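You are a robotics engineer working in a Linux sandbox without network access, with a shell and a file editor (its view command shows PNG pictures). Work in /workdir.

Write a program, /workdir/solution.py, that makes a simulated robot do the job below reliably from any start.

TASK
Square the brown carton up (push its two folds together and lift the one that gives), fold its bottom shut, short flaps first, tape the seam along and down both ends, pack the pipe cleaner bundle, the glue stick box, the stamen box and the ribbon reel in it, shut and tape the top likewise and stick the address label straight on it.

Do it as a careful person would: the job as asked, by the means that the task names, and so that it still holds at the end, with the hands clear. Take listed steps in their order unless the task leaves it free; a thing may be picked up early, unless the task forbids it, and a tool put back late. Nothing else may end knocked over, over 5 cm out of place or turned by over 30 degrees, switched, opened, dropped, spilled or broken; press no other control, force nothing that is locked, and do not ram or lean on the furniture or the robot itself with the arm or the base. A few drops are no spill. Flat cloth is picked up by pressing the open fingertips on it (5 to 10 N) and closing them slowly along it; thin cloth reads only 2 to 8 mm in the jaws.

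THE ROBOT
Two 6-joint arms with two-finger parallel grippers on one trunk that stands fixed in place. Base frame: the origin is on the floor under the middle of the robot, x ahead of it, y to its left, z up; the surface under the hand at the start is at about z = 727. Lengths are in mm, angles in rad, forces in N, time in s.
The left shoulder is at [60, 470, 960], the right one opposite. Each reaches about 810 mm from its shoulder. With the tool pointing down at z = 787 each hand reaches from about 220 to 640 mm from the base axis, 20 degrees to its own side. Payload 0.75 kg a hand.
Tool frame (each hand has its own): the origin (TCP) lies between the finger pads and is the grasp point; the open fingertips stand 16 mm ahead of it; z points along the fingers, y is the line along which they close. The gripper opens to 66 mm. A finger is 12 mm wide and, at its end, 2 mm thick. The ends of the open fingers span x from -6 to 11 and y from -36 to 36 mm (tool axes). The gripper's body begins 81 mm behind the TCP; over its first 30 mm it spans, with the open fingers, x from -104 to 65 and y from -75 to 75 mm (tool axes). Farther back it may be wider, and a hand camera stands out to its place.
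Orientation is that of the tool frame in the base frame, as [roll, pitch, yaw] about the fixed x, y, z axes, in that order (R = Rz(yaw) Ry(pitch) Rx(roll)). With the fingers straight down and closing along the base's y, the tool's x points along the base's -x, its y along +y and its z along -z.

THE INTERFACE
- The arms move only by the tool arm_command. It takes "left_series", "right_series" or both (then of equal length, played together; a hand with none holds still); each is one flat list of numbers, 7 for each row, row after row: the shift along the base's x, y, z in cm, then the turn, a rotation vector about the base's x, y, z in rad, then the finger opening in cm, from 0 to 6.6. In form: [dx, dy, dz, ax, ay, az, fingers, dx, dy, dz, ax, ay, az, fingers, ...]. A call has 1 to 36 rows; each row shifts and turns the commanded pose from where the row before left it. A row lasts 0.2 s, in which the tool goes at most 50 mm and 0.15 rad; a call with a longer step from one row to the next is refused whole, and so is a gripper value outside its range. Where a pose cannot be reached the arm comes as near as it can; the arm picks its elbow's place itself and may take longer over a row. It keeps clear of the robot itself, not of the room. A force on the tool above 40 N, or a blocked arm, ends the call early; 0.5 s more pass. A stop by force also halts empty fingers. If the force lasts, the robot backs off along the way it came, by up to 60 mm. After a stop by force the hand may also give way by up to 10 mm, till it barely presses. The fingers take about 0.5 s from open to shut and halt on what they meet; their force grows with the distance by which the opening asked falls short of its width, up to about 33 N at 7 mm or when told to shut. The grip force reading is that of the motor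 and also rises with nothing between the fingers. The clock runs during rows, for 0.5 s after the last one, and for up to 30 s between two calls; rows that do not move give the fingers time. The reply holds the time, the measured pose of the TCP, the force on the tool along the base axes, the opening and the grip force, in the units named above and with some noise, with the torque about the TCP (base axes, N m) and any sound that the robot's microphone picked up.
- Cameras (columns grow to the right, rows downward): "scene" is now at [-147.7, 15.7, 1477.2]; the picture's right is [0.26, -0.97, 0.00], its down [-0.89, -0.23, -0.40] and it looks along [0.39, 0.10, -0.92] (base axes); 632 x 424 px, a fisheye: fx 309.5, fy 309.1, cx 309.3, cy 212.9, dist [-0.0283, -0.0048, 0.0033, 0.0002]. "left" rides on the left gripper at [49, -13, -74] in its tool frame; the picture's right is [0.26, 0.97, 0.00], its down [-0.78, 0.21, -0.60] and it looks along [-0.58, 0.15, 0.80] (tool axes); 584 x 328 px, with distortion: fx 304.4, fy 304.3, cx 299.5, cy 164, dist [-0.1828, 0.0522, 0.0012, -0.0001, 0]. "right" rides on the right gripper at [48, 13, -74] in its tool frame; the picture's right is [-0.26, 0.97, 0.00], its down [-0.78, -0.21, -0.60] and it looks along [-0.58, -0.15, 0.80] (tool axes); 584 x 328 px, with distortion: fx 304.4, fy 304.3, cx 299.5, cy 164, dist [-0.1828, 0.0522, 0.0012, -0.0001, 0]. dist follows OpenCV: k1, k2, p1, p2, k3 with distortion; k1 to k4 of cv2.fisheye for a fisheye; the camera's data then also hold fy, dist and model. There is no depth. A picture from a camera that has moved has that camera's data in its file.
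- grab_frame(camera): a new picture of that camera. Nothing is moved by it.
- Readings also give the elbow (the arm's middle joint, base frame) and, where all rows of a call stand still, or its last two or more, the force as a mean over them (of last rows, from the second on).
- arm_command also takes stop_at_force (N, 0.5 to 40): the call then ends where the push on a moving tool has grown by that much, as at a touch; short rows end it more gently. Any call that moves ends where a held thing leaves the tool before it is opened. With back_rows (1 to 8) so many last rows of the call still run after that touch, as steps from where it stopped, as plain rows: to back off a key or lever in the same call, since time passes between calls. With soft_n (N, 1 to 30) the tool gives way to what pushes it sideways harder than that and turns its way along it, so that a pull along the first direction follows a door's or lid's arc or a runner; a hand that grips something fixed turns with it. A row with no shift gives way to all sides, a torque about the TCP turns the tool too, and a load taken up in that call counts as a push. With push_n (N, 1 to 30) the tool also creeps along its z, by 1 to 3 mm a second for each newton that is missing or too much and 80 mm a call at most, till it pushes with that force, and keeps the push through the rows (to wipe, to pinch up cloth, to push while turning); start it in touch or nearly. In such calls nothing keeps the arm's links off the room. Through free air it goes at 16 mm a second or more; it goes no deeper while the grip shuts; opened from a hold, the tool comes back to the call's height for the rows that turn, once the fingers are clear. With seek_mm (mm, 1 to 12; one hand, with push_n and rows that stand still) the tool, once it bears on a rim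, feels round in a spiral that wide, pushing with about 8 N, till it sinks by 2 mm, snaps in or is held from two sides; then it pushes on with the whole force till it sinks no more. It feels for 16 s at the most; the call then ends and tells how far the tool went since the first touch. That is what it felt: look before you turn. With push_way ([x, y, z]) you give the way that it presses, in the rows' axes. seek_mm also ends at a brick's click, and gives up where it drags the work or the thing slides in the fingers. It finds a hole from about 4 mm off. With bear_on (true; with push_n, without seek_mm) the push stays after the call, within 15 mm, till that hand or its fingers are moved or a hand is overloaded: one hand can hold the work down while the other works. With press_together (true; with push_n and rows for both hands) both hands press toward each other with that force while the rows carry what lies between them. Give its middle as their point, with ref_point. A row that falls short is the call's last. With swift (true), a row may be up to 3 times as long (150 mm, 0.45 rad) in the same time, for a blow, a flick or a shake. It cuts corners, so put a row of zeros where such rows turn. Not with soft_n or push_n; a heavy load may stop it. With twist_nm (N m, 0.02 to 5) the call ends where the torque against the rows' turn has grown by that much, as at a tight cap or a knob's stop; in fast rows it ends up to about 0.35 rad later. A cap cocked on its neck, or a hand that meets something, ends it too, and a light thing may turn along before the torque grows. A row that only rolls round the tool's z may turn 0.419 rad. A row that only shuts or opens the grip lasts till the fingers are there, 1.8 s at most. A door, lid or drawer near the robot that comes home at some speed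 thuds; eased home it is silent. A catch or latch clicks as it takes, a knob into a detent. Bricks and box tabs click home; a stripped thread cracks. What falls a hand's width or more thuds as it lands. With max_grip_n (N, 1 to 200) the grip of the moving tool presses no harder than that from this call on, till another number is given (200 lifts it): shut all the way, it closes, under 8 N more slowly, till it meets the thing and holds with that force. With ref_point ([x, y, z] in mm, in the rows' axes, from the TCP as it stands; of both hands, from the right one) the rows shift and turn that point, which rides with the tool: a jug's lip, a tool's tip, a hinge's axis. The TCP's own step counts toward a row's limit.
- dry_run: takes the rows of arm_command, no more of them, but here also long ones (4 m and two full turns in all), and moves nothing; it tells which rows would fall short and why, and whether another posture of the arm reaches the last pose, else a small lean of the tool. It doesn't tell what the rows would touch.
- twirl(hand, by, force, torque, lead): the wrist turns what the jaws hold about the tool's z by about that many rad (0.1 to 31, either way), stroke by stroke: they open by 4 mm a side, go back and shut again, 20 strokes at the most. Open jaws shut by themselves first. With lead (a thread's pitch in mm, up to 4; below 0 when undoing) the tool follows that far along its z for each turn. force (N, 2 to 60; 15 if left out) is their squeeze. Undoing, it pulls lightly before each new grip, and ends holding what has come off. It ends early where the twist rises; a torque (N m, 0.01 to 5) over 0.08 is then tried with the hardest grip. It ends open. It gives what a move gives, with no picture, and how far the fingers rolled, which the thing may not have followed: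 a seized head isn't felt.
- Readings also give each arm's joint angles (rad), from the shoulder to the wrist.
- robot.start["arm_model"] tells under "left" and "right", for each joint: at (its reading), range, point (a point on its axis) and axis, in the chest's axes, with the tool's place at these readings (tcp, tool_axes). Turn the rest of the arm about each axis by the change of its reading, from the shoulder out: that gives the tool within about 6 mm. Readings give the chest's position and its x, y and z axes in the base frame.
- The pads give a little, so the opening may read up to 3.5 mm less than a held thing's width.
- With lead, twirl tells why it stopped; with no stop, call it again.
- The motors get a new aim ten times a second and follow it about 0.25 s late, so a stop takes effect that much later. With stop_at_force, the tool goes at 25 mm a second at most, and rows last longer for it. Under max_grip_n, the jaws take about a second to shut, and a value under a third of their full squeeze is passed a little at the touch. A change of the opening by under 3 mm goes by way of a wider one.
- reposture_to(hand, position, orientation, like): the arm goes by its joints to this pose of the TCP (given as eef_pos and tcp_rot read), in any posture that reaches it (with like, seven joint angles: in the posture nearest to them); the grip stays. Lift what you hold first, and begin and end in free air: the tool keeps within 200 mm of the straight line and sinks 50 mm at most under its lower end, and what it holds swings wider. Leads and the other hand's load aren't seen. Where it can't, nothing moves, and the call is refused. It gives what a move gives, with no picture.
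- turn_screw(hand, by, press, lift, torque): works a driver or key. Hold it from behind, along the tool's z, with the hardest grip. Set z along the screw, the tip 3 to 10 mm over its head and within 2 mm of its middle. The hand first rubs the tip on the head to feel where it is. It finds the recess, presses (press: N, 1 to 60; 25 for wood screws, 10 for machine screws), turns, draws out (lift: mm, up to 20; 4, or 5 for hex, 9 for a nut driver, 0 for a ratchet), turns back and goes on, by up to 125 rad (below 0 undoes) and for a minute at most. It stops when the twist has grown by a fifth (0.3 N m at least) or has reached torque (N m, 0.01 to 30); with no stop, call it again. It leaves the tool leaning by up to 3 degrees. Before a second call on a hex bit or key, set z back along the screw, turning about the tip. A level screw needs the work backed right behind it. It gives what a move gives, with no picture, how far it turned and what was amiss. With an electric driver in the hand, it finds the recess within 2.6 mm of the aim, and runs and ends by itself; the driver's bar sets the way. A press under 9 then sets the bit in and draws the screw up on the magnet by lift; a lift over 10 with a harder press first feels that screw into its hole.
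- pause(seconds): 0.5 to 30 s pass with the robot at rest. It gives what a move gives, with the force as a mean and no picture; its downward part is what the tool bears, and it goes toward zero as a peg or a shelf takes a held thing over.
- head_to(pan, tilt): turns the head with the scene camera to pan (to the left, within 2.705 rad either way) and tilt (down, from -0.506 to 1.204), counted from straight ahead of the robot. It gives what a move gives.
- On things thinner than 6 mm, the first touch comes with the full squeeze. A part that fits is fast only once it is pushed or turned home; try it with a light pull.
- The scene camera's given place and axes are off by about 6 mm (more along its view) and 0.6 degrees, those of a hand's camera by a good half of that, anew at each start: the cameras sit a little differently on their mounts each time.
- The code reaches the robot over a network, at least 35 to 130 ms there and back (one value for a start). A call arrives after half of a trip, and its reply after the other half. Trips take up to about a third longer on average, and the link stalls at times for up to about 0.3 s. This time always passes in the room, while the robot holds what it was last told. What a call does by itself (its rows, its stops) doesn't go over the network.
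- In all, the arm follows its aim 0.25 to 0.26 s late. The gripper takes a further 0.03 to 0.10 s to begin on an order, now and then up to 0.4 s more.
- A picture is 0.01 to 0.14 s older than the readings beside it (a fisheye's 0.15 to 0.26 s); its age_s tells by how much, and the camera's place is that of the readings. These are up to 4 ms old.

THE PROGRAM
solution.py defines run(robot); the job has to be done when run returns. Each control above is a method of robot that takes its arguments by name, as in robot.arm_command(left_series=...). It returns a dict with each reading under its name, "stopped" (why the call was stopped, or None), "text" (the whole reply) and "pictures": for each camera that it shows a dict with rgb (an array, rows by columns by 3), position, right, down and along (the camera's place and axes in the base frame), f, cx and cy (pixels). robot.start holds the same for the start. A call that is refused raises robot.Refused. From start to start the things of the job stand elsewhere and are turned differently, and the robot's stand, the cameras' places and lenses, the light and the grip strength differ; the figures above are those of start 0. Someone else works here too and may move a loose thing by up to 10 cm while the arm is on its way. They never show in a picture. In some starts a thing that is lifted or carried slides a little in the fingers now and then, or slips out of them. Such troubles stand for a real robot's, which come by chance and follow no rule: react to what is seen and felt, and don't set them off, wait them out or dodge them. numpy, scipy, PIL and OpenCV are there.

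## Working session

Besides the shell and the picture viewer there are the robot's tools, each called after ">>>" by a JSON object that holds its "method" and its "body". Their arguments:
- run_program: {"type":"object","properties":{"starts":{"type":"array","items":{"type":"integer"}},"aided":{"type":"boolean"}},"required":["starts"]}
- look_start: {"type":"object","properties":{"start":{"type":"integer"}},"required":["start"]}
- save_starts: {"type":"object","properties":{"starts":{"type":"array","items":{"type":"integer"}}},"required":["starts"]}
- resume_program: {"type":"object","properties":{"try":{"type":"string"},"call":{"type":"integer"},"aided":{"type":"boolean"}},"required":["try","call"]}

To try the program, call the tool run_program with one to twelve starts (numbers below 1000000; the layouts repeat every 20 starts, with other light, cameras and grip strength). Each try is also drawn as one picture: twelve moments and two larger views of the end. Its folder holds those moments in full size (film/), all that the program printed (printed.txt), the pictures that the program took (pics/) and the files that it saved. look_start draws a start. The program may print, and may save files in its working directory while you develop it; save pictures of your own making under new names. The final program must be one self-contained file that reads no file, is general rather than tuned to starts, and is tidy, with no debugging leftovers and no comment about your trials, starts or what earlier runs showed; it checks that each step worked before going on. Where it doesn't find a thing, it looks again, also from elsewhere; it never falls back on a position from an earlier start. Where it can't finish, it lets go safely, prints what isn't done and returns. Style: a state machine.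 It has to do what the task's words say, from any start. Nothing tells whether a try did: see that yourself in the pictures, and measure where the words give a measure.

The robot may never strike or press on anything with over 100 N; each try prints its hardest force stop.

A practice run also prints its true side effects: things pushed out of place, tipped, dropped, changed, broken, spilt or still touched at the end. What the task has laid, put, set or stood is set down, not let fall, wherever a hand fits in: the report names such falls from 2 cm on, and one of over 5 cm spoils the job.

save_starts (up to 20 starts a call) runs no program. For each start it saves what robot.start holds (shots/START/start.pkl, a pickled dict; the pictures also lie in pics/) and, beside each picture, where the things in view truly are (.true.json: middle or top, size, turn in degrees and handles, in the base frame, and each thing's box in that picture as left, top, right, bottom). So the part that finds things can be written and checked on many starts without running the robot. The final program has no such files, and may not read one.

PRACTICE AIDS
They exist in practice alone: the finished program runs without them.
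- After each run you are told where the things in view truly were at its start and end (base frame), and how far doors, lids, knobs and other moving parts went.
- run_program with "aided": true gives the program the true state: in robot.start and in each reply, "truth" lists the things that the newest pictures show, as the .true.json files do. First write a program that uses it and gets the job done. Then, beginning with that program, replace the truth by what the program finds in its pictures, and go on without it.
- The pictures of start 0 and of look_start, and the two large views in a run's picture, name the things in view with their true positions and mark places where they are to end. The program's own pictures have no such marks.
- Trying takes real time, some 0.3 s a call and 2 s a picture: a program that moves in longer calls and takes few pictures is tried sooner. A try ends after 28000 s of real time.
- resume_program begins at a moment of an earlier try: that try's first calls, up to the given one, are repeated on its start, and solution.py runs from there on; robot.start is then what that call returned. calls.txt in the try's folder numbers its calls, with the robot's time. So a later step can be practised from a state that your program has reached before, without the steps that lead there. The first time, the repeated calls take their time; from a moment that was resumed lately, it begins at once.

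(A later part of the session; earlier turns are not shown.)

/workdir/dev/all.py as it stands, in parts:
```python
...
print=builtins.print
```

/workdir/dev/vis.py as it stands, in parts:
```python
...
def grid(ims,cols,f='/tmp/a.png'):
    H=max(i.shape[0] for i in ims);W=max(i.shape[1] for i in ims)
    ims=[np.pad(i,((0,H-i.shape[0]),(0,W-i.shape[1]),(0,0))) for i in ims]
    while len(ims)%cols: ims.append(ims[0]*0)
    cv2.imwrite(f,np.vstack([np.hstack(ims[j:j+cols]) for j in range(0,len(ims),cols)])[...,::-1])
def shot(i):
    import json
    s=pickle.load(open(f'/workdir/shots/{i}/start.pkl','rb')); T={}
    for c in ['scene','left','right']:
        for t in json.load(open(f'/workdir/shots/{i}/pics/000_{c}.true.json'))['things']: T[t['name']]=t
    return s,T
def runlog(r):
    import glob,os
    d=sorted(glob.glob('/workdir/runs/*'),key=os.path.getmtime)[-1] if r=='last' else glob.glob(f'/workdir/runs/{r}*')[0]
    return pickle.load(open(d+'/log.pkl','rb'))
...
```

```bash
cd /workdir/dev; for f in mk mock.py pr vis.py all.py mont.py cal1.py; do echo "#### $f"; cat $f; done; ls ../shots ../shots/0 ../shots/0/pics; ls ../runs/032_start16
```

```text
#### mk
#!/bin/bash
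# mk RUN : build solution with the commanded pose of that run's last log entry
cd /workdir
python3 - $1 > /tmp/cmd.py <<'P'
import sys,pickle,glob
L=pickle.load(open(glob.glob(f'/workdir/runs/{sys.argv[1]}*')[0]+'/log.pkl','rb'))[int(__import__('os').environ.get('I',-1))]
print('CMD={'+','.join(f"'{h}':(np.array({v[0].tolist()}),np.array({v[1].tolist()}))" for h,v in L['cmd'].items())+'}')
P
cat dev/lib.py /tmp/cmd.py dev/e2.py > solution.py; python3 dev/mock.py $@ | tail -${N:-6}; tail -3 runs/$1*/calls.txt
#### mock.py
import sys
src=open('/workdir/solution.py').read(); G={}; exec(src,G); globals().update({k:v for k,v in G.items() if k!='print'})
import json,glob
class Mock:
    def __init__(s,run=None):
        s.start=pickle.load(open('/workdir/shots/16/start.pkl','rb'))
        s.T=json.load(open('/workdir/shots/16/pics/000_scene.true.json'))['things']; s.pics=s.start['pictures']
        if run:
            L=pickle.load(open(glob.glob(f'/workdir/runs/{run}*')[0]+'/log.pkl','rb'))[int(__import__('os').environ.get('I',-1))]; s.start=dict(L['read']); s.T=L['truth']
        s.start['truth']=s.T; s.st=dict(s.start); s.st.update(text='',stopped=None)
        s.c={h:fk(h,q6(s.st[h+'_joint angles'])) for h in HANDS}
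    def arm_command(s,**k):
        for h in HANDS:
            for r in np.reshape(k.get(h+'_series',[]),(-1,7)):
                p,R=s.c[h]; s.c[h]=(p+r[:3]*10,rm(r[3:6])@R); q=ik(h,*s.c[h],q6(s.st[h+'_joint angles']))
                s.st[h+'_joint angles']=np.insert(q+servo(h,q)[0],2,0); s.st[h+'_grip_width']=r[6]*10
            if h+'_series' in k and V: print(h,np.degrees(q).round())
        return dict(s.st)
    def pause(s,**k): return dict(s.st)
    head_to=pause
    def grab_frame(s,camera): return dict(pictures=s.pics,truth=s.T)
V='-v' in sys.argv; a=[x for x in sys.argv[1:] if x!='-v']
G['MOCK']=True; G['ang']=lambda b:20
G['main'](B(Mock(*a))); print('mock ok')
#### pr
#!/bin/bash
d=$(ls -dt /workdir/runs/* | head -1); [ -n "$1" ] && d=$(ls -d /workdir/runs/$1* | head -1)
cat $d/out.txt $d/printed.txt 2>/dev/null | grep -v '^ *\.\?$' | cut -c1-${2:-260}
#### vis.py
class Cam:
    def __init__(s,P):
        s.p=np.array(P['position'],float); M=np.array([P['right'],P['down'],P['along']],float).T
        u,_,v=np.linalg.svd(M); s.R=u@v
        s.f=np.array([P['f'],P.get('fy',P['f'])]); s.c=np.array([P['cx'],P['cy']]); s.d=np.array(P['dist'],float); s.fish=P['model']=='fisheye'; s.rgb=P.get('rgb')
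        s.K=np.array([[s.f[0],0,s.c[0]],[0,s.f[1],s.c[1]],[0,0,1]])
    def pix(s,v):
        d=s.d
        if s.fish:
            r=np.hypot(v[...,0],v[...,1])+1e-9; t=np.arctan2(r,v[...,2]); t2=t*t
            return v[...,:2]*(t*(1+t2*(d[0]+t2*(d[1]+t2*(d[2]+t2*d[3]))))/r)[...,None]*s.f+s.c
        z=np.maximum(v[...,2],1e-3); x=v[...,0]/z; y=v[...,1]/z; r2=np.minimum(x*x+y*y,4); k=1+r2*(d[0]+r2*(d[1]+r2*d[4]))
        return np.stack([x*k+2*d[2]*x*y+d[3]*(r2+2*x*x),y*k+d[2]*(r2+2*y*y)+2*d[3]*x*y],-1)*s.f+s.c
    def proj(s,P): return s.pix((np.asarray(P,float)-s.p)@s.R)
    def dirs(s,uv):
        uv=np.asarray(uv,float).reshape(-1,1,2)
        n=cv2.fisheye.undistortPoints(uv,s.K,s.d) if s.fish else cv2.undistortPointsIter(uv,s.K,s.d,None,None,(3,50,1e-8))
        v=np.c_[n[:,0],np.ones(len(n))]; return v/np.linalg.norm(v,axis=1)[:,None]
    def onz(s,uv,z):
        v=s.dirs(uv)@s.R.T; return s.p+v*((z-s.p[2])/v[:,2])[:,None]
    def top(s,x0,x1,y0,y1,z,res=1.):
        xs=np.arange(x1,x0,-res); ys=np.arange(y1,y0,-res)
        G=np.stack([*np.meshgrid(xs,ys,indexing='ij'),np.full((len(xs),len(ys)),z)],-1)
        uv=np.clip(s.proj(G),-5000,5000).astype(np.float32); return cv2.remap(s.rgb,uv[...,0],uv[...,1],cv2.INTER_CUBIC)
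def poly(im,c,P,col=(0,255,0),sc=1,closed=True):
    P=np.array(P,float); Q=np.roll(P,-1,0)
    for a,b in list(zip(P,Q))[:None if closed else -1]:
        W=np.linspace(a,b,12)
        if (((W-c.p)@c.R)[:,2]<5).any(): continue
        u=np.clip((c.proj(W)+.5)*sc-.5,-9000,9000); cv2.polylines(im,[(u*8).astype(np.int32)],False,col,1,cv2.LINE_AA,3)
def rect(c,yaw,sx,sy,z=None):
    c=np.array(c,float)
    if z is not None: c[2]=z
    return np.array([c+rz(yaw)@[a*sx/2,b*sy/2,0] for a,b in((1,1),(1,-1),(-1,-1),(-1,1))])
def grid(ims,cols,f='/tmp/a.png'):
    H=max(i.shape[0] for i in ims);W=max(i.shape[1] for i in ims)
    ims=[np.pad(i,((0,H-i.shape[0]),(0,W-i.shape[1]),(0,0))) for i in ims]
    while len(ims)%cols: ims.append(ims[0]*0)
    cv2.imwrite(f,np.vstack([np.hstack(ims[j:j+cols]) for j in range(0,len(ims),cols)])[...,::-1])
def shot(i):
    import json
    s=pickle.load(open(f'/workdir/shots/{i}/start.pkl','rb')); T={}
    for c in ['scene','left','right']:
        for t in json.load(open(f'/workdir/shots/{i}/pics/000_{c}.true.json'))['things']: T[t['name']]=t
    return s,T
def runlog(r):
    import glob,os
    d=sorted(glob.glob('/workdir/runs/*'),key=os.path.getmtime)[-1] if r=='last' else glob.glob(f'/workdir/runs/{r}*')[0]
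    return pickle.load(open(d+'/log.pkl','rb'))
from scipy.optimize import least_squares
def finger_mask(h,c,w):
    m=np.zeros(c.rgb.shape[:2],np.uint8); cp,cR=CAM[h]
    for sg in(1,-1):
        P=[(x,sg*(w/2+y),z) for z,x0,x1,y0,y1 in((17,-7,11,-1,4),(-20,-17,20,-1,17),(-50,-26,29,-1,27),(-66,-26,29,0,28),(-80,-26,20,0,45)) for x in(x0,x1) for y in(y0,y1)]
        P=np.array(P); Q=np.concatenate([np.linspace(a,b,10) for a in P for b in P]); v=(Q-cp)@cR; v=v[v[:,2]>0.45*np.hypot(v[:,0],v[:,1])]
        cv2.fillConvexPoly(m,cv2.convexHull(c.pix(v).astype(np.int32)),1)
    return cv2.dilate(m,np.ones((7,7),np.uint8))>0
def samp(im,uv,border=0): 
    uv=np.asarray(uv,np.float32); return cv2.remap(im,uv[...,0],uv[...,1],cv2.INTER_LINEAR,borderMode=cv2.BORDER_CONSTANT,borderValue=border)
def seek(c,F,bad,P,T,O,w,thr):
    u=c.proj(P); t=c.proj(P+T)-u; n=np.c_[-t[:,1],t[:,0]]; n/=np.linalg.norm(n,axis=1)[:,None]+1e-9
    n*=np.sign(((c.proj(P+O)-u)*n).sum(1))[:,None]
    k=np.arange(-w-2,w+2.1,.5); S=u[:,None]+k[None,:,None]*n[:,None]
    f=samp(F,S); b=samp(bad,S,1)>0
    g=f[:,6:]-f[:,:-6]; g[b[:,6:]|b[:,:-6]]=-1e3; i=g.argmax(1); r=np.arange(len(P)); j=np.clip(i,1,g.shape[1]-2)
    a,m,z=g[r,j-1],g[r,j],g[r,j+1]; ok=(i==j)&(m>thr)&(a>0)&(z>0)&(((P-c.p)@c.R)[:,2]>20)
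    d=k[j+3]+.25*(a-z)/np.minimum(a-2*m+z,-1e-6)
    return u+n*d[:,None],n,ok
#### all.py
exec(open('/workdir/dev/lib.py').read()); exec(open('/workdir/dev/vis.py').read())

print=builtins.print
#### mont.py
#!/usr/bin/env python3
# usage: mont.py run(or 'last') cols scale pattern...
import sys,glob,cv2,numpy as np,os
run=sys.argv[1]
run=sorted(glob.glob('/workdir/runs/*'),key=os.path.getmtime)[-1] if run=='last' else glob.glob(f'/workdir/runs/{run}*')[0]
cols=int(sys.argv[2]); sc=float(sys.argv[3])
fs=[]
for p in sys.argv[4:]:
    sl=None
    if '@' in p: p,sl=p.split('@')
    a=[f for f in sorted(glob.glob(f'{run}/{p}' if '/' in p else f'{run}/pics/{p}')) if f.endswith(('png','jpg')) and '/000_' not in f]
    fs+=eval(f'a[{sl}]') if sl else a
ims=[]
for f in fs:
    im=cv2.resize(cv2.imread(f),None,fx=sc,fy=sc,interpolation=cv2.INTER_CUBIC if sc>1 else cv2.INTER_AREA)
    cv2.putText(im,os.path.basename(f)[:-4],(3,14),0,.5,(0,255,255),1); ims.append(im)
H=max(i.shape[0] for i in ims);W=max(i.shape[1] for i in ims)
ims=[np.pad(i,((0,H-i.shape[0]),(0,W-i.shape[1]),(0,0))) for i in ims]
while len(ims)%cols: ims.append(ims[0]*0)
cv2.imwrite('/tmp/a.png',np.vstack([np.hstack(ims[j:j+cols]) for j in range(0,len(ims),cols)])); print(run,len(fs))
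#### cal1.py
exec(open('/workdir/dev/all.py').read())
def model(g):
    x0,x1,y0,y1,hw,yl,yr=g; S=[]
    S+=[((x0,y0,727),(x0,y1,727),-X),((x1,y0,727),(x1,y1,727),X),((x0,y0,727),(x1,y0,727),-Y),((x0,y1,727),(x1,y1,727),Y)]
    return S
def pts(g,c):
    x0,x1,y0,y1,hw,yl,yr=g; S=model(g)
    for sg in(1,-1):
        x=433+sg*hw; far=sg*(x-c.p[0])>0
        if far: S+=[((x,-160,739.5),(x,-350,739.5),-sg*X)]
    if c.p[1]>yr: S+=[((315,yr,739.5),(375,yr,739.5),Y),((490,yr,739.5),(550,yr,739.5),Y)]
    if c.p[1]<yl: S+=[((315,yl,733),(375,yl,733),-Y),((490,yl,733),(550,yl,733),-Y)]
    P=[];T=[];O=[]
    for i,(a,b,o) in enumerate(S):
        n=40 if i<4 else 12; a=np.array(a);b=np.array(b); P+=[a+(b-a)*t for t in np.linspace(.03,.97,n)]; T+=[unit(b-a)]*n; O+=[o]*n
    return np.array(P),np.array(T),np.array(O)
import copy
def moved(c,x):
    d=copy.copy(c); d.p=c.p+x[:3]; d.R=Rot.from_rotvec(x[3:]/57.3).as_matrix()@c.R; return d
out={}
for run in('007_start16','007_start36'):
    L=runlog(run)[:48]; g=A(281,631,-390,30,126,-2,-358); xs=[None]*48
    for it in range(3):
        obs=[]
        for k,e in enumerate(L):
            c=Cam(e['pic']); im=cv2.GaussianBlur(255*(c.rgb.astype(np.float32)/255)**1.0,(0,0),.8); F=im[...,0]-im[...,2]
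            bad=(finger_mask(e['cam'],c,66) if e['cam']!='scene' else np.zeros(F.shape)).astype(np.float32)
            P,T,O=pts(g,c)
            if it==0:
                best=None
                Fm=np.tanh((F-5)/20)*(1-bad)
                for a in np.arange(-7,7.1,1):
                  for b in np.arange(-7,7.1,1):
                    for cc in np.arange(-8,8.1,2):
                        x=A(0,0,0,a,b,cc); d=moved(c,x); sc=(samp(Fm,d.proj(P+8*O)[None])-samp(Fm,d.proj(P-8*O)[None])).sum()
                        if best is None or sc>best[0]: best=(sc,x)
                xs[k]=best[1]
            x=xs[k]
            for w in((12,8,5,3) if it==0 else(4,3)):
                u,n,ok=seek(moved(c,x),F,bad,P,T,O,w,20)
                r=least_squares(lambda x:np.r_[((moved(c,x).proj(P)-u)*n).sum(1)[ok],x[:3]/30],x,loss='cauchy',f_scale=w/6); x=r.x
            xs[k]=x; J=r.jac; obs.append((c,u,n,ok,J.T@J))
            pass
        def res(g): return np.concatenate([((moved(c,x).proj(pts(g,c)[0])-u)*n).sum(1)[ok] for x,(c,u,n,ok,_) in zip(xs,obs)])
        # Schur step
        Hs=np.zeros((7,7)); bs=np.zeros(7)
        for x,(c,u,n,ok,_) in zip(xs,obs):
            f=lambda v:((moved(c,v[:6]).proj(pts(v[6:],c)[0])-u)*n).sum(1)[ok]
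            v=np.r_[x,g]; r=f(v); J=np.array([(f(v+e*1e-2)-r)/1e-2 for e in np.eye(13)]).T; W=1/(1+(r/.5)**2)
            H=J.T@(J*W[:,None])+1e-4*np.eye(13); b=J.T@(W*r); K=H[6:,:6]@np.linalg.inv(H[:6,:6]); Hs+=H[6:,6:]-K@H[:6,6:]; bs+=b[6:]-K@b[:6]
        pr=np.diag([3e3,3e3,3e3,3e3,0,0,0]); g=g-np.linalg.solve(Hs+pr,bs+pr@(g-A(278,628,-390,30,126,-3,-357))); print(g)
    out[run]=[(e['cam'],e['read'],{k:v for k,v in e['pic'].items() if k!='rgb'},x,o[4],e['cmd']) for e,x,o in zip(L,xs,obs)]
pickle.dump(out,open('/workdir/dev/cal1.pkl','wb'))
ims=[]
for k in (4,30,51,53):
    e=runlog(run)[k]; c=Cam(e['pic']); im=c.rgb.copy(); im[finger_mask(e['cam'],c,e['read'][e['cam']+'_grip_width']),0]=200; ims.append(im)
grid(ims,2)
../shots:
0
1
10
11
12
13
14
15
16
17
18
19
2
3
4
5
6
7
8
9

../shots/0:
pics
start.pkl

../shots/0/pics:
000_left.json
000_left.png
000_left.true.json
000_right.json
000_right.png
000_right.true.json
000_scene.json
000_scene.png
000_scene.true.json
calls.txt
film
film.png
log.pkl
out.txt
pics
printed.txt
solution.py
```

View /workdir/start0/pics/000_scene.png

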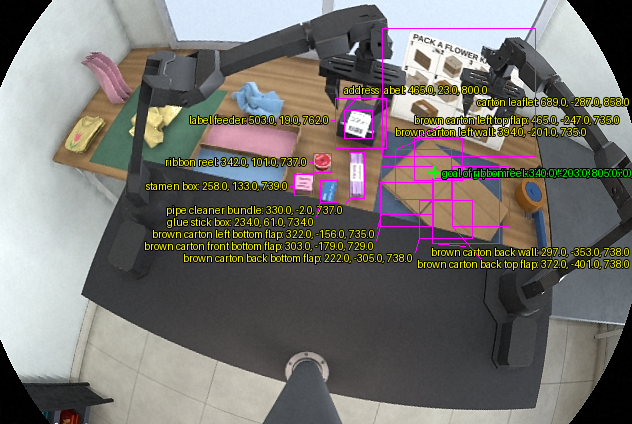

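```bash
cd /workdir/dev; cat > /tmp/t.py <<'E'
exec(open('/workdir/dev/all.py').read())
s,T=shot(0)
for n,t in T.items(): print(n,{k:v for k,v in t.items() if k not in('name','box')})
print(s.keys())
E
python3 /tmp/t.py | cut -c1-330
```

```text
pipe cleaner bundle {'centre': [330.0, -2.0, 737.0], 'size': [138.0, 37.0, 25.0], 'yaw': 11.0, 'tilt': 0, 'foot_top_z': [725.0, 750.0]}
brown carton inside {'top': [340.0, -203.0, 805.0], 'size': [198.0, 138.0], 'yaw': -123.0}
glue stick box {'centre': [234.0, 61.0, 734.0], 'size': [105.0, 34.0, 18.0], 'yaw': 0.0, 'tilt': 0, 'foot_top_z': [725.0, 743.0]}
stamen box {'centre': [258.0, 133.0, 739.0], 'size': [48.0, 48.0, 28.0], 'yaw': -83.0, 'tilt': 0, 'foot_top_z': [725.0, 753.0]}
ribbon reel {'centre': [342.0, 101.0, 737.0], 'size': [50.0, 50.0, 25.0], 'yaw': -41.0, 'tilt': 0, 'foot_top_z': [725.0, 750.0]}
address label {'centre': [465.0, 23.0, 800.0], 'size': [62.0, 90.0, 0.0], 'yaw': -96.0, 'tilt': 0, 'foot_top_z': [799.0, 801.0]}
brown carton left wall {'centre': [394.0, -201.0, 735.0], 'moves': 'turns', 'axis': [-0.84, 0.54, 0.0], 'pivot': [353.0, -264.0, 736.0], 'now': 2.0, 'shut_open': [90.0, 0.0]}
brown carton left top flap {'centre': [465.0, -247.0, 735.0], 'handles': [[490.0, -263.0, 735.0]], 'moves': 'turns', 'axis': [0.54, 0.84, -0.03], 'pivot': [433.0, -227.0, 735.0], 'now': 0.0, 'shut_open': [90.0, 0.0]}
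brown carton left bottom flap {'centre': [322.0, -156.0, 735.0], 'handles': [[284.0, -160.0, 736.0]], 'moves': 'turns', 'axis': [-0.54, -0.84, 0.03], 'pivot': [355.0, -176.0, 735.0], 'now': 0.0, 'shut_open': [90.0, 0.0]}
brown carton front top flap {'centre': [452.0, -275.0, 729.0], 'handles': [[478.0, -291.0, 729.0]], 'moves': 'turns', 'axis': [-0.54, -0.84, 0.0], 'pivot': [420.0, -254.0, 729.0], 'now': 0.0, 'shut_open': [90.0, 0.0]}
brown carton front bottom flap {'centre': [303.0, -179.0, 729.0], 'handles': [[296.0, -134.0, 729.0]], 'moves': 'turns', 'axis': [0.54, 0.84, 0.0], 'pivot': [335.0, -199.0, 729.0], 'now': 0.0, 'shut_open': [90.0, 0.0]}
brown carton back wall {'centre': [297.0, -353.0, 738.0], 'moves': 'turns', 'axis': [-0.84, 0.54, 0.0], 'pivot': [240.0, -441.0, 736.0], 'now': 178.0, 'shut_open': [90.0, 0.0]}
brown carton back top flap {'centre': [372.0, -401.0, 738.0], 'handles': [[397.0, -417.0, 738.0]], 'moves': 'turns', 'axis': [0.54, 0.84, 0.0], 'pivot': [339.0, -380.0, 738.0], 'now': 0.0, 'shut_open': [90.0, 0.0]}
brown carton back bottom flap {'centre': [222.0, -305.0, 738.0], 'handles': [[179.0, -318.0, 738.0]], 'moves': 'turns', 'axis': [-0.54, -0.84, 0.0], 'pivot': [254.0, -326.0, 738.0], 'now': 0.0, 'shut_open': [90.0, 0.0]}
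label feeder {'centre': [503.0, 19.0, 762.0], 'size': [120.0, 118.0, 75.0], 'yaw': -96.0, 'tilt': 0, 'foot_top_z': [725.0, 800.0]}
carton leaflet {'centre': [689.0, -287.0, 858.0], 'size': [420.0, 193.0, 265.0], 'yaw': -92.0, 'tilt': 0, 'foot_top_z': [725.0, 990.0]}
dict_keys(['stopped', 'text', 't', 'left_eef_pos', 'left_tcp_rot', 'left_contact_force', 'left_moment', 'left_grip_width', 'left_gripper_force', 'left_joint angles', 'left_elbow', 'right_eef_pos', 'right_tcp_rot', 'right_contact_force', 'right_moment', 'right_grip_width', 'right_gripper_force', 'right_joint angles', 'right_elbow
```

```bash
cd /workdir/dev; cat > /tmp/t.py <<'E'
exec(open('/workdir/dev/all.py').read())
for i in range(20):
    s,T=shot(i)
    o=[]
    for n in ('brown carton','pipe cleaner bundle','glue stick box','stamen box','ribbon reel','label feeder','blue tape gun','carton leaflet'):
        t=T.get(n)
        o.append(f"{n.split()[-2][:4]}({t['centre'][0]:.0f},{t['centre'][1]:.0f},{t['yaw']:.0f})" if t else '-')
    print(i,' '.join(o))
E
python3 /tmp/t.py
```

```text
0 - clea(330,-2,11) stic(234,61,0) stam(258,133,-83) ribb(342,101,-41) labe(503,19,-96) - cart(689,-287,-92)
1 brow(507,-274,-110) clea(333,-119,82) stic(422,11,-7) stam(305,27,-109) ribb(455,-67,-19) labe(594,40,-68) - -
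2 brow(412,-217,-116) clea(299,-30,-2) stic(226,39,4) stam(236,-129,90) ribb(265,121,-143) labe(516,78,-79) - -
3 brow(453,-197,-94) clea(411,34,-2) stic(355,89,0) stam(351,151,-8) ribb(456,103,170) labe(595,92,-92) - -
4 brow(430,-104,-73) clea(432,141,11) stic(475,232,160) stam(318,282,150) ribb(311,202,91) labe(628,223,-87) - -
5 - clea(311,-17,3) stic(344,49,3) stam(272,124,80) ribb(424,126,148) labe(591,55,-88) - -
6 brow(446,-249,-96) clea(337,-72,-166) stic(398,50,-78) stam(310,91,-92) ribb(302,16,155) labe(506,52,-90) - -
7 brow(388,-304,-78) clea(313,-68,-3) stic(304,-11,-1) stam(291,66,-165) ribb(386,75,41) labe(551,-20,-87) - -
8 brow(428,-108,-66) clea(423,69,-170) stic(407,143,-10) stam(332,241,152) ribb(498,227,-73) labe(619,158,-75) - -
9 brow(333,-205,-90) clea(343,-56,-169) stic(298,42,-136) stam(233,132,-86) ribb(333,132,-90) labe(494,45,-90) - cart(727,-300,-90)
10 brow(474,-203,-97) clea(334,-23,5) stic(326,56,-25) stam(293,146,-111) ribb(385,138,-90) labe(494,46,-91) - -
11 brow(421,-89,-68) clea(367,139,1) stic(387,199,-2) stam(298,289,-7) ribb(407,283,26) labe(519,231,-93) - -
12 brow(373,-198,-91) clea(393,-8,-36) stic(321,139,-9) stam(427,111,-167) ribb(577,37,5) labe(556,143,-93) tape(520,-559,13) -
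13 - clea(369,-24,1) stic(402,51,-4) stam(321,143,-81) ribb(500,61,-168) labe(645,46,-116) - -
14 brow(350,-259,-100) clea(394,-78,-151) stic(341,17,-175) stam(272,90,11) ribb(442,15,-94) labe(589,8,-114) - -
15 brow(367,-201,-79) clea(287,31,-5) stic(394,100,8) stam(279,183,-82) ribb(289,109,-78) - - cart(750,-246,-81)
16 brow(433,-105,-90) clea(383,82,0) stic(363,155,-2) stam(376,247,-163) ribb(488,140,92) labe(594,145,-90) - -
17 brow(433,-255,-90) clea(428,-82,-10) stic(363,5,-2) stam(349,73,-169) ribb(466,69,-58) labe(594,-5,-90) - -
18 brow(388,-274,-102) clea(363,-79,21) stic(383,15,10) stam(243,-32,-81) ribb(396,88,-88) labe(539,-34,-101) - -
19 brow(377,-130,-86) clea(417,28,-179) stic(286,120,20) stam(396,109,124) ribb(460,222,-100) labe(594,123,-82) - -
```

```bash
cd /workdir/dev; cat cal5.py; time python3 cal5.py 2>&1 | tail -40
```

```text
exec(open('/workdir/dev/all.py').read())
np.set_printoptions(precision=2)
L=runlog('008')
for hs in (['left'],['right'],HANDS):
  data={}
  for h in hs:
    Q=np.array([q6(e['read'][h+'_joint angles']) for e in L]); C=np.array([ik_all(h,*e['cmd'][h])[0] for e in L]); G=[]
    for q in Q:
        ax,pt,el,w,R=chain(h,q); G.append(np.array([ax@np.cross(v,-Z) for v in((el-SH[h])/L1,(w-el)/L2,R[:,2],R[:,0])]).T)
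    data[h]=(Q,C,np.array(G))
  for j,cols in {0:[],1:[0,1,2],2:[1,2],3:[2,3],4:[2,3],5:[3]}.items():
    def res(v):
        o=[]
        for h,(Q,C,G) in data.items():
            g=G[1:,j][:,cols]@v[3:]; c=C[1:,j]*1000+g+v[2]; f=v[0]+v[1]*abs(g)
            o.append(np.clip(Q[:-1,j]*1000,c-f,c+f)-Q[1:,j]*1000)
        return np.r_[np.concatenate(o),v[1]]
    r=least_squares(res,np.r_[5,0,0,np.ones(len(cols))],loss='soft_l1'); print(hs,j,r.x,r.fun.std().round(2),np.median(abs(r.fun)).round(2))
['left'] 0 [ 2.09 -0.   -4.2 ] 2.34 1.52
['left'] 1 [ 9.86  0.76 13.4  10.76 -1.89  0.98] 2.59 1.31
['left'] 2 [12.54 -1.61 12.47  2.65 -1.  ] 6.52 2.97
['left'] 3 [ 7.45 -0.95  0.85  2.02  2.75] 3.86 1.36
['left'] 4 [ 4.49 -0.55 -5.    0.14 -1.69] 4.96 2.81
['left'] 5 [ 1.34  5.3  -3.98 -2.88] 6.66 3.5
['right'] 0 [2.48 0.   0.27] 2.09 1.26
['right'] 1 [ -0.53   0.47 -10.82  16.49  23.59   2.15] 2.28 1.12
['right'] 2 [ 8.58 -0.51  5.57  0.15  0.86] 2.94 1.7
['right'] 3 [ 2.94  0.22 -0.42  8.81 -0.57] 1.86 0.85
['right'] 4 [4.29 0.04 0.41 6.86 0.11] 2.18 1.49
['right'] 5 [ 2.67  0.33 -0.08 -3.03] 2.79 1.6
('left', 'right') 0 [ 2.49 -0.   -2.19] 3.06 2.13
('left', 'right') 1 [ 3.69  0.52 -0.59 11.58 13.06  0.65] 2.61 1.34
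('left', 'right') 2 [ 6.12  0.24 -0.95 12.69  6.27] 6.17 3.44
('left', 'right') 3 [ 3.13  0.54 -0.17  6.32 -0.39] 3.44 1.24
('left', 'right') 4 [ 4.63 -0.04 -1.84  3.91  1.36] 4.33 2.02
('left', 'right') 5 [ 3.06  0.61 -1.09 -3.93] 5.26 2.94
real	0m0.899s
user	0m0.976s
sys	0m0.071s
```

```bash
cd /workdir/dev; cat > /tmp/t.py <<'E'
exec(open('/workdir/dev/all.py').read())
ims=[]
for r in ('019','021','023','030','031','032'):
    L=[e for e in runlog(r) if e['cam']=='scene']
    ims.append(cv2.resize(L[-1]['pic']['rgb'][60:330,150:520],None,fx=1.5,fy=1.5,interpolation=cv2.INTER_CUBIC))
grid(ims,3)
E
python3 /tmp/t.py
```

```text
(no output)
```

View /tmp/a.png

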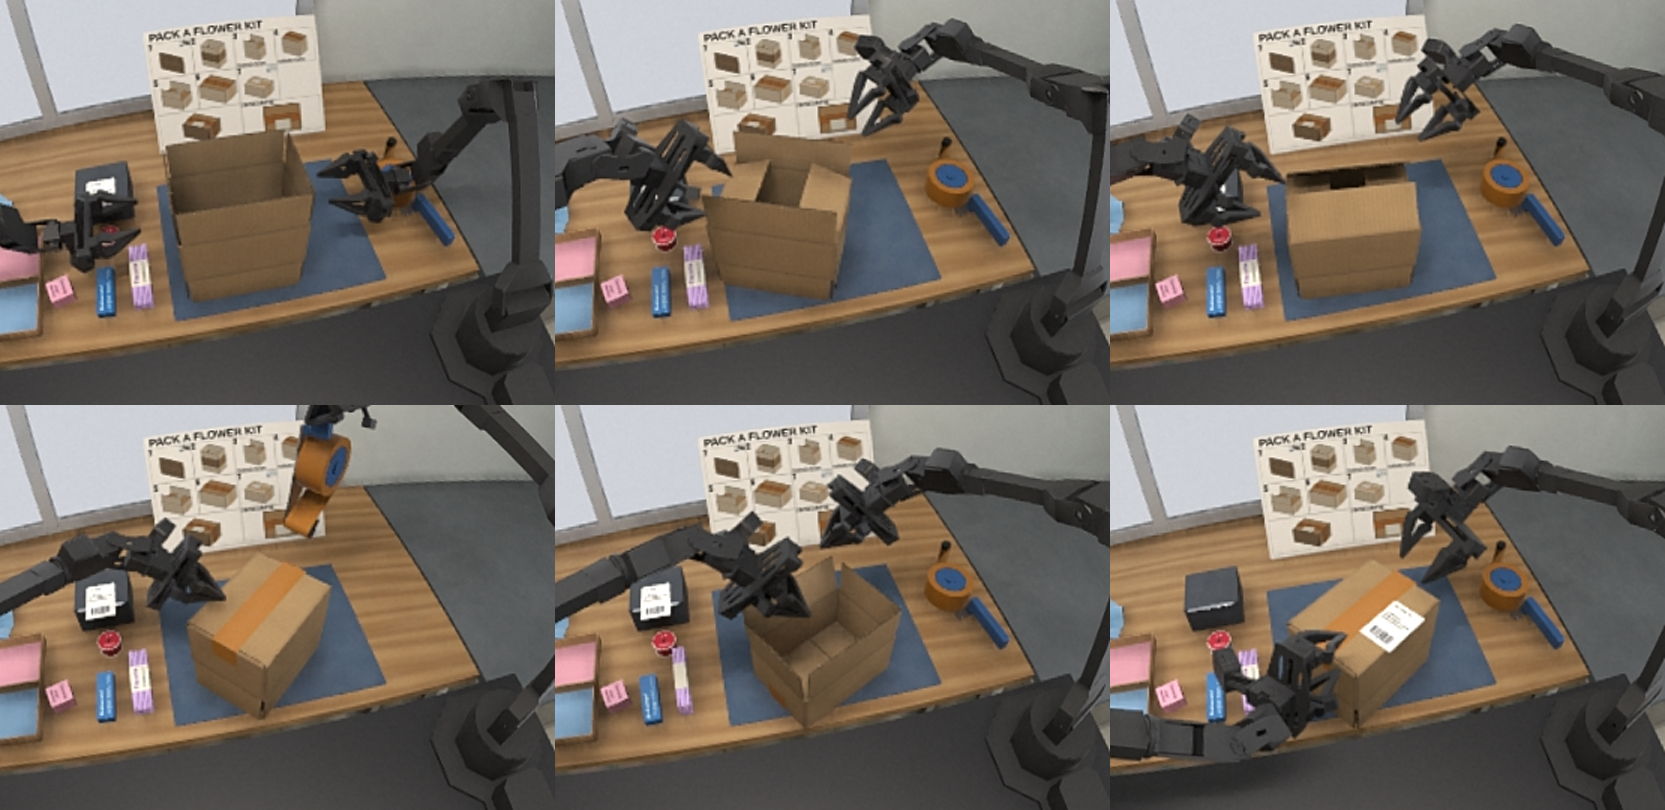

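```bash
cd /workdir/dev; cat cal2.py; time python3 cal2.py 2>&1 | tail -40 | cut -c1-250
```

```text
exec(open('/workdir/dev/all.py').read())
D=pickle.load(open('/workdir/dev/cal1.pkl','rb'))
def chain(h,q):
    q=np.array(q)*SG[h]; ax=[];pt=[]
    R=E('z',q[0]); ax+=[Z,R[:,1],R[:,1]]; el=SH[h]+R@E('y',q[1]+OFF)@[0,0,L1]; pt+=[SH[h],SH[h],el]
    R=R@E('y',q[1]+q[2]-np.pi/2); w=el+R[:,0]*L2; ax+=[R[:,0]]; R=R@E('x',q[3]); ax+=[R[:,1]]; R=R@E('y',q[4]); ax+=[R[:,0]]; pt+=[w,w,w]
    R=R@E('x',q[5])@T0
    return np.array(ax)*SG[h][:,None],np.array(pt),el,w,R
def grav(h,q):
    ax,pt,el,w,R=chain(h,q)
    ms=[(1,.8,(SH[h]+2*el)/3),(2,.7,(el+w)/2),(5,.65,w+R@[-10,0,90])]
    return np.array([sum(ax[j]@np.cross(c-pt[j],-Z*m*9.81)/1000 for k,m,c in ms if j<=k) for j in range(6)])
for run,L in D.items():
  for h in HANDS:
    Es=[e for e in L if e[0]==h and abs(e[3][:3]).max()<25]
    def res(v,use):
        o=[]
        P=dict(q=v[:6],tr=v[6:9],cr=v[9:12],cp=v[12:15],k=v[15:21],b=v[21:27],bp=v[27:30],br=v[30:33],d=v[33:39]); P={k:x*(k in use) for k,x in P.items()}
        for _,rd,pic,x,H,cmd in Es:
            c=Cam(pic); q=q6(rd[h+'_joint angles']); p0,R0=fk(h,q); g=grav(h,q)
            dq=q-min(ik_all(h,*cmd[h]),key=lambda x:abs(x-q).max())
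            p,R=fk(h,q+(P['q']+P['k']*g+P['b']*np.tanh(g/.1))/57.3+P['d']*dq*.1); R=R@Rot.from_rotvec(P['tr']/57.3).as_matrix()
            cp=R0.T@(c.p-p0); cR=R0.T@c.R
            Rb=Rot.from_rotvec(P['br']/57.3).as_matrix()
            pp=SH[h]+Rb@(p+R@(cp+P['cp'])-SH[h])+P['bp']; RR=Rb@R@Rot.from_rotvec(P['cr']/57.3).as_matrix()@cR
            d=np.r_[pp-c.p,Rot.from_matrix(RR@c.R.T).as_rotvec()*57.3]-x
            o.append((d,np.linalg.cholesky(np.linalg.inv(np.linalg.inv(H)*.15+np.diag([.5,.5,.5,.1,.1,.1])**2)).T@d))
        return np.array(o)
    sig=np.r_[[3]*6,[3]*3,[.3]*3,[2]*3,[1]*6,[1]*6,[3]*3,[1]*3,[3]*6]
    for use in(['q','cr','cp'],['tr','cr','cp'],['q','tr','cr','cp'],['q','cr','cp','k'],['q','cr','cp','b'],['q','tr','cr','cp','k','b'],['q','tr','cr','cp','k','b','bp','br','d']):
        r=least_squares(lambda v:np.r_[res(v,use)[:,1].ravel(),v/sig],np.zeros(39),loss='soft_l1',max_nfev=8)
        v=r.x; d=res(v,use)[:,0]; P=dict(q=v[:6],tr=v[6:9],cr=v[9:12],cp=v[12:15],k=v[15:21],b=v[21:27],bp=v[27:30],br=v[30:33],d=v[33:39])
        with np.printoptions(precision=2): print(run[-2:],h,round(r.cost),np.median(abs(d),0),*[f'{k}{P[k]}' for k in use])
16 left 79 [1.22 1.52 1.48 0.22 0.21 0.06] q[ 0.48 -0.48  0.77  0.35 -2.15 -4.42] cr[ 0.12 -0.07  0.95] cp[ 2.62 -0.7  -0.71]
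16 left 751 [4.06 1.52 1.11 0.56 0.88 0.18] tr[-0.49 -0.74  2.91] cr[-0.37 -0.98  2.73] cp[ 0.14 -0.12 -0.75]
16 left 81 [0.91 1.19 1.49 0.17 0.21 0.08] q[ 0.49 -0.63  0.94  0.37 -2.19 -2.14] tr[ 0.03 -0.48  2.14] cr[0.1  0.44 1.06] cp[ 1.75 -0.4  -0.5 ]
16 left 75 [0.93 1.28 1.14 0.21 0.22 0.07] q[ 0.5  -1.15  0.48  0.35 -2.06 -4.48] cr[ 0.1  -0.07  0.88] cp[ 2.45 -0.69  0.07] k[ 0.    0.07  0.13  0.35 -0.32 -0.29]
16 left 90 [0.71 1.47 1.04 0.25 0.24 0.06] q[ 0.53 -0.36  0.56  0.23 -1.43 -3.28] cr[ 0.15 -0.14  1.97] cp[2.32 0.46 0.13] b[-0.   -0.33  0.52  0.12 -0.84 -0.41]
16 left 107 [0.92 0.96 1.62 0.25 0.13 0.08] q[ 0.48 -0.19  0.14  0.27 -1.17 -1.83] tr[ 0.02 -0.37  1.83] cr[0.09 0.39 1.67] cp[ 0.57 -0.06  0.07] k[-0.   -0.06  0.29  0.04 -0.26  0.01] b[-0.   -0.19  0.14  0.09 -1.06  0.11]
16 left 70 [0.64 1.4  0.91 0.23 0.08 0.05] q[ 0.26 -0.29  0.13  0.39 -1.22 -1.86] tr[ 0.07 -0.61  1.86] cr[0.11 0.5  1.57] cp[ 0.85 -0.04  0.13] k[ 0.    0.01  0.25  0.03 -0.22 -0.  ] b[-0.   -0.28  0.12  0.14 -0.95 -0.05] bp[-0.15  0.55 -0.29] br[-0
16 right 55 [0.45 0.77 0.61 0.07 0.08 0.05] q[ 0.23 -0.6   0.84  0.21 -1.52  0.73] cr[-0.31 -0.24  0.84] cp[-4.21 -0.82 -0.14]
16 right 411 [1.77 2.01 1.07 0.91 0.58 0.07] tr[-0.41 -0.82  1.31] cr[ 0.04 -0.07  0.02] cp[-4.05 -1.77 -0.33]
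16 right 53 [0.42 0.69 0.6  0.08 0.08 0.05] q[ 0.22 -0.59  0.83  0.21 -1.52  0.82] tr[-0.37  0.15  0.82] cr[ 0.06 -0.39 -0.08] cp[-3.77 -0.98  0.03]
16 right 35 [0.49 0.82 0.34 0.08 0.04 0.05] q[ 0.22 -1.15 -0.28  0.19 -1.43  1.61] cr[-0.33 -0.26 -0.07] cp[-4.48 -1.47  0.63] k[-0.    0.08  0.4   1.08 -0.12  0.07]
16 right 52 [0.35 0.7  0.55 0.12 0.04 0.06] q[ 0.22 -0.62  0.78  0.2  -1.44  3.21] cr[-0.33 -0.28 -1.65] cp[-4.14 -2.71  0.48] b[ 0.   -0.06  0.07  0.18 -0.08 -0.09]
16 right 49 [0.75 0.46 0.54 0.06 0.05 0.03] q[ 0.19 -0.4  -0.06  0.22 -1.55  0.57] tr[-0.47  0.96  0.58] cr[ 0.13 -1.31  0.35] cp[-2.06 -0.55  0.18] k[-0.    0.06  0.32  0.11  0.05 -0.01] b[ 0.   -0.38 -0.06  0.08 -0.03 -0.08]
16 right 66 [0.72 1.21 0.5  0.09 0.07 0.05] q[ 0.08 -0.37  0.02  0.13 -1.39  0.53] tr[-0.38  0.58  0.53] cr[ 0.1  -0.97  0.41] cp[-1.4  -0.4   0.12] k[ 0.    0.03  0.17  0.05  0.02 -0.  ] b[ 0.   -0.36  0.02  0.01  0.01 -0.01] bp[-0.2  -0.   -0.22] b
36 left 92 [1.24 1.63 1.37 0.2  0.2  0.14] q[ 0.5  -0.79  0.98  0.3  -1.98 -4.09] cr[ 0.2  -0.04  1.41] cp[ 0.47  1.47 -2.1 ]
36 left 778 [4.45 2.47 2.44 0.63 0.74 0.23] tr[-0.36 -0.33  2.92] cr[-0.51 -1.19  2.82] cp[-0.02 -0.02 -1.11]
36 left 82 [1.25 1.77 1.21 0.18 0.21 0.11] q[ 0.47 -0.74  1.    0.33 -2.08 -2.56] tr[0.18 0.18 2.55] cr[-0.04 -0.21  0.37] cp[ 0.53  0.12 -2.53]
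36 left 376 [1.7  5.44 2.18 0.59 0.29 0.64] q[ 1.01 -0.14 -0.05 -0.71 -0.54 -2.04] cr[ 0.19 -0.21  2.09] cp[ 0.02 -0.1  -0.02] k[ 0.   -0.   -0.19  0.05 -0.13  0.01]
36 left 83 [1.11 1.77 1.15 0.21 0.19 0.11] q[ 0.51 -0.53  0.66  0.25 -1.56 -4.43] cr[ 0.15 -0.07  1.01] cp[ 0.22  0.97 -1.89] b[-0.   -0.3   0.37  0.12 -0.5  -0.16]
36 left 307 [1.84 5.06 1.63 0.71 0.29 0.32] q[ 1.05 -0.07 -0.02 -0.58 -0.36 -1.49] tr[ 0.07 -0.17  1.49] cr[ 0.18 -0.17  1.55] cp[ 0.01 -0.1  -0.02] k[ 0.   -0.03 -0.08  0.01 -0.08  0.01] b[-0.   -0.07 -0.02  0.04 -0.35  0.06]
36 left 269 [1.14 4.96 1.34 0.63 0.24 0.43] q[ 0.46 -0.09 -0.02 -0.4  -0.47 -1.51] tr[ 0.17 -0.26  1.51] cr[ 0.22 -0.22  1.52] cp[ 0.03 -0.05 -0.01] k[-0.   -0.   -0.08  0.04 -0.09  0.01] b[-0.   -0.09 -0.02  0.19 -0.44  0.08] bp[ 0.03  0.11 -0.03] b
36 right 49 [0.48 1.08 0.47 0.09 0.06 0.05] q[ 0.3  -0.56  0.67  0.28 -1.42  1.5 ] cr[-0.15  0.2  -0.01] cp[ 4.67  3.36 -0.76]
36 right 450 [1.94 2.5  1.33 0.88 0.59 0.06] tr[-0.49 -0.5   1.2 ] cr[ 0.24  0.04 -0.02] cp[ 5.07  2.7  -1.17]
36 right 51 [0.35 1.04 0.52 0.08 0.05 0.05] q[ 0.3  -0.63  0.7   0.29 -1.41  0.79] tr[ 0.35 -0.58  0.79] cr[-0.52  0.81 -0.09] cp[ 3.71  2.6  -1.05]
36 right 76 [0.99 2.41 0.56 0.13 0.11 0.04] q[ 0.28 -1.44  0.13  0.28 -1.4   1.37] cr[-0.3   0.38  0.08] cp[2.33 1.88 0.28] k[0.   0.09 0.28 0.42 0.11 0.  ]
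36 right 82 [1.05 2.31 0.57 0.14 0.1  0.03] q[ 0.3  -0.46  0.44  0.26 -1.38  1.4 ] cr[-0.31  0.32  0.07] cp[2.44 1.95 0.38] b[ 0.   -0.44  0.42  0.17 -0.05 -0.01]
36 right 201 [4.24 3.57 1.02 0.11 0.2  0.08] q[ 0.32 -0.27 -0.    0.3  -0.83  0.55] tr[-0.   -0.1   0.55] cr[-0.32  0.37  0.38] cp[0.3  0.25 0.12] k[-0.    0.04 -0.02  0.03 -0.   -0.  ] b[ 0.   -0.26 -0.    0.16  0.01 -0.01]
36 right 194 [4.21 3.41 1.03 0.12 0.22 0.09] q[ 0.16 -0.21  0.    0.21 -0.8   0.55] tr[ 0.   -0.1   0.55] cr[-0.32  0.38  0.38] cp[0.3  0.25 0.12] k[ 0.    0.05 -0.02  0.03 -0.01 -0.  ] b[-0.   -0.21  0.    0.19  0.03 -0.  ] bp[-0.2  -0.01 -0.12] br[
real	2m15.525s
user	2m15.564s
sys	0m0.058s
```

```bash
cd /workdir; ls runs/007_start16/pics | wc -l; ls runs/007_start16/pics | head -12; ls runs/032_start16/pics; head -5 runs/032_start16/calls.txt; tail -3 runs/032_start16/calls.txt; df -h /workdir | tail -1; du -sh runs; python3 -c "
import pickle
L=pickle.load(open('runs/007_start16/log.pkl','rb')); print(len(L), L[0]['pic'].keys())
L=pickle.load(open('runs/032_start16/log.pkl','rb')); print([(e['n'],e['cam']) for e in L])
import cv2,numpy as np,glob
f=sorted(glob.glob('runs/032_start16/pics/*scene.png'))[-1]
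print(f,np.abs(cv2.imread(f)[...,::-1].astype(int)-L[-1]['pic']['rgb']).max())
for t in L[-1]['truth']: print(t)
" | cut -c1-260
```

```text
114
000_left.json
000_left.png
000_right.json
000_right.png
000_scene.json
000_scene.png
003_scene.json
003_scene.png
006_scene.json
006_scene.png
009_scene.json
009_scene.png
157_left.json
157_left.png
159_left.json
159_left.png
166_left.json
166_left.png
167_scene.json
167_scene.png
171_right.json
171_right.png
176_right.json
176_right.png
181_scene.json
181_scene.png
183_right.json
183_right.png
184_scene.json
184_scene.png
1 1.2 s head_to
2 4.6 s arm_command
3 5.5 s arm_command
4 7.2 s arm_command
5 8.7 s arm_command
139 289.6 s arm_command
140 289.6 s grab_frame
141 289.6 s grab_frame
/dev/vda        252G  1.8G   80G   3% /
323M	runs
54 dict_keys(['position', 'right', 'down', 'along', 'f', 'cx', 'cy', 'fy', 'dist', 'model', 'age_s', 'rgb'])
[(5, 'left'), (7, 'left'), (13, 'left'), (14, 'scene'), (18, 'right'), (22, 'right'), (27, 'scene'), (29, 'right'), (30, 'scene')]
runs/032_start16/pics/184_scene.png 0
{'name': 'brown carton', 'centre': [306.0, -183.0, 853.0], 'size': [210.0, 101.0, 4.0], 'yaw': -55.0, 'tilt': 90, 'foot_top_z': [803.0, 904.0]}
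{'name': 'pipe cleaner bundle', 'centre': [383.0, 83.0, 737.0], 'size': [138.0, 37.0, 25.0], 'yaw': 0.0, 'tilt': 0, 'foot_top_z': [725.0, 750.0]}
{'name': 'brown carton inside', 'top': [369.0, -139.0, 898.0], 'size': [198.0, 138.0], 'yaw': -55.0}
{'name': 'glue stick box', 'centre': [363.0, 155.0, 734.0], 'size': [105.0, 34.0, 18.0], 'yaw': -2.0, 'tilt': 0, 'foot_top_z': [725.0, 743.0]}
{'name': 'stamen box', 'centre': [376.0, 247.0, 739.0], 'size': [48.0, 48.0, 28.0], 'yaw': -163.0, 'tilt': 0, 'foot_top_z': [725.0, 753.0]}
{'name': 'ribbon reel', 'centre': [488.0, 140.0, 737.0], 'size': [50.0, 50.0, 25.0], 'yaw': 92.0, 'tilt': 0, 'foot_top_z': [725.0, 750.0]}
{'name': 'address label', 'centre': [328.0, -175.0, 906.0], 'size': [62.0, 90.0, 0.0], 'yaw': -145.0, 'tilt': 0, 'foot_top_z': [906.0, 907.0]}
{'name': 'brown carton right bottom flap', 'centre': [408.0, -195.0, 900.0], 'handles': [[372.0, -184.0, 900.0]], 'moves': 'turns', 'axis': [-0.82, -0.58, 0.0], 'pivot': [431.0, -226.0, 900.0], 'now': 89.9, 'shut_open': [90.0, 0.0]}
{'name': 'brown carton left bottom flap', 'centre': [329.0, -83.0, 900.0], 'handles': [[366.0, -93.0, 900.0]], 'moves': 'turns', 'axis': [0.82, 0.58, 0.0], 'pivot': [307.0, -52.0, 900.0], 'now': 89.9, 'shut_open': [90.0, 0.0]}
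{'name': 'brown carton front bottom flap', 'centre': [337.0, -161.0, 904.0], 'handles': [[342.0, -116.0, 904.0]], 'moves': 'turns', 'axis': [-0.58, 0.82, 0.0], 'pivot': [306.0, -183.0, 904.0], 'now': 90.2, 'shut_open': [90.0, 0.0]}
{'name': 'brown carton right wall', 'centre': [431.0, -226.0, 853.0], 'moves': 'turns', 'axis': [0.0, 0.0, 1.0], 'pivot': [368.0, -268.0, 853.0], 'now': 89.9, 'shut_open': [90.0, 0.0]}
{'name': 'brown carton left wall', 'centre': [307.0, -52.0, 853.0], 'moves': 'turns', 'axis': [0.0, 0.0, 1.0], 'pivot': [369.0, -10.0, 853.0], 'now': 89.9, 'shut_open': [90.0, 0.0]}
{'name': 'brown carton back bottom flap', 'centre': [400.0, -116.0, 904.0], 'handles': [[396.0, -161.0, 904.0]], 'moves': 'turns', 'axis': [0.58, -0.82, 0.0], 'pivot': [431.0, -94.0, 904.0], 'now': 90.2, 'shut_open': [90.0, 0.0]}
{'name': 'brown carton back wall', 'centre': [431.0, -94.0, 853.0], 'moves': 'turns', 'axis': [0.0, 0.0, 1.0], 'pivot': [491.0, -181.0, 853.0], 'now': 90.1, 'shut_open': [90.0, 0.0]}
{'name': 'brown carton left top flap', 'centre': [307.0, -52.0, 769.0], 'handles': [[307.0, -52.0, 739.0]], 'moves': 'turns', 'axis': [-0.82, -0.58, 0.0], 'pivot': [307.0, -52.0, 807.0], 'now': 0.0, 'shut_open': [90.0, 0.0]}
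{'name': 'brown carton front top flap', 'centre': [307.0, -183.0, 765.0], 'handles': [[307.0, -183.0, 735.0]], 'moves': 'turns', 'axis': [0.58, -0.82, 0.0], 'pivot': [306.0, -183.0, 803.0], 'now': 0.8, 'shut_open': [90.0, 0.0]}
```

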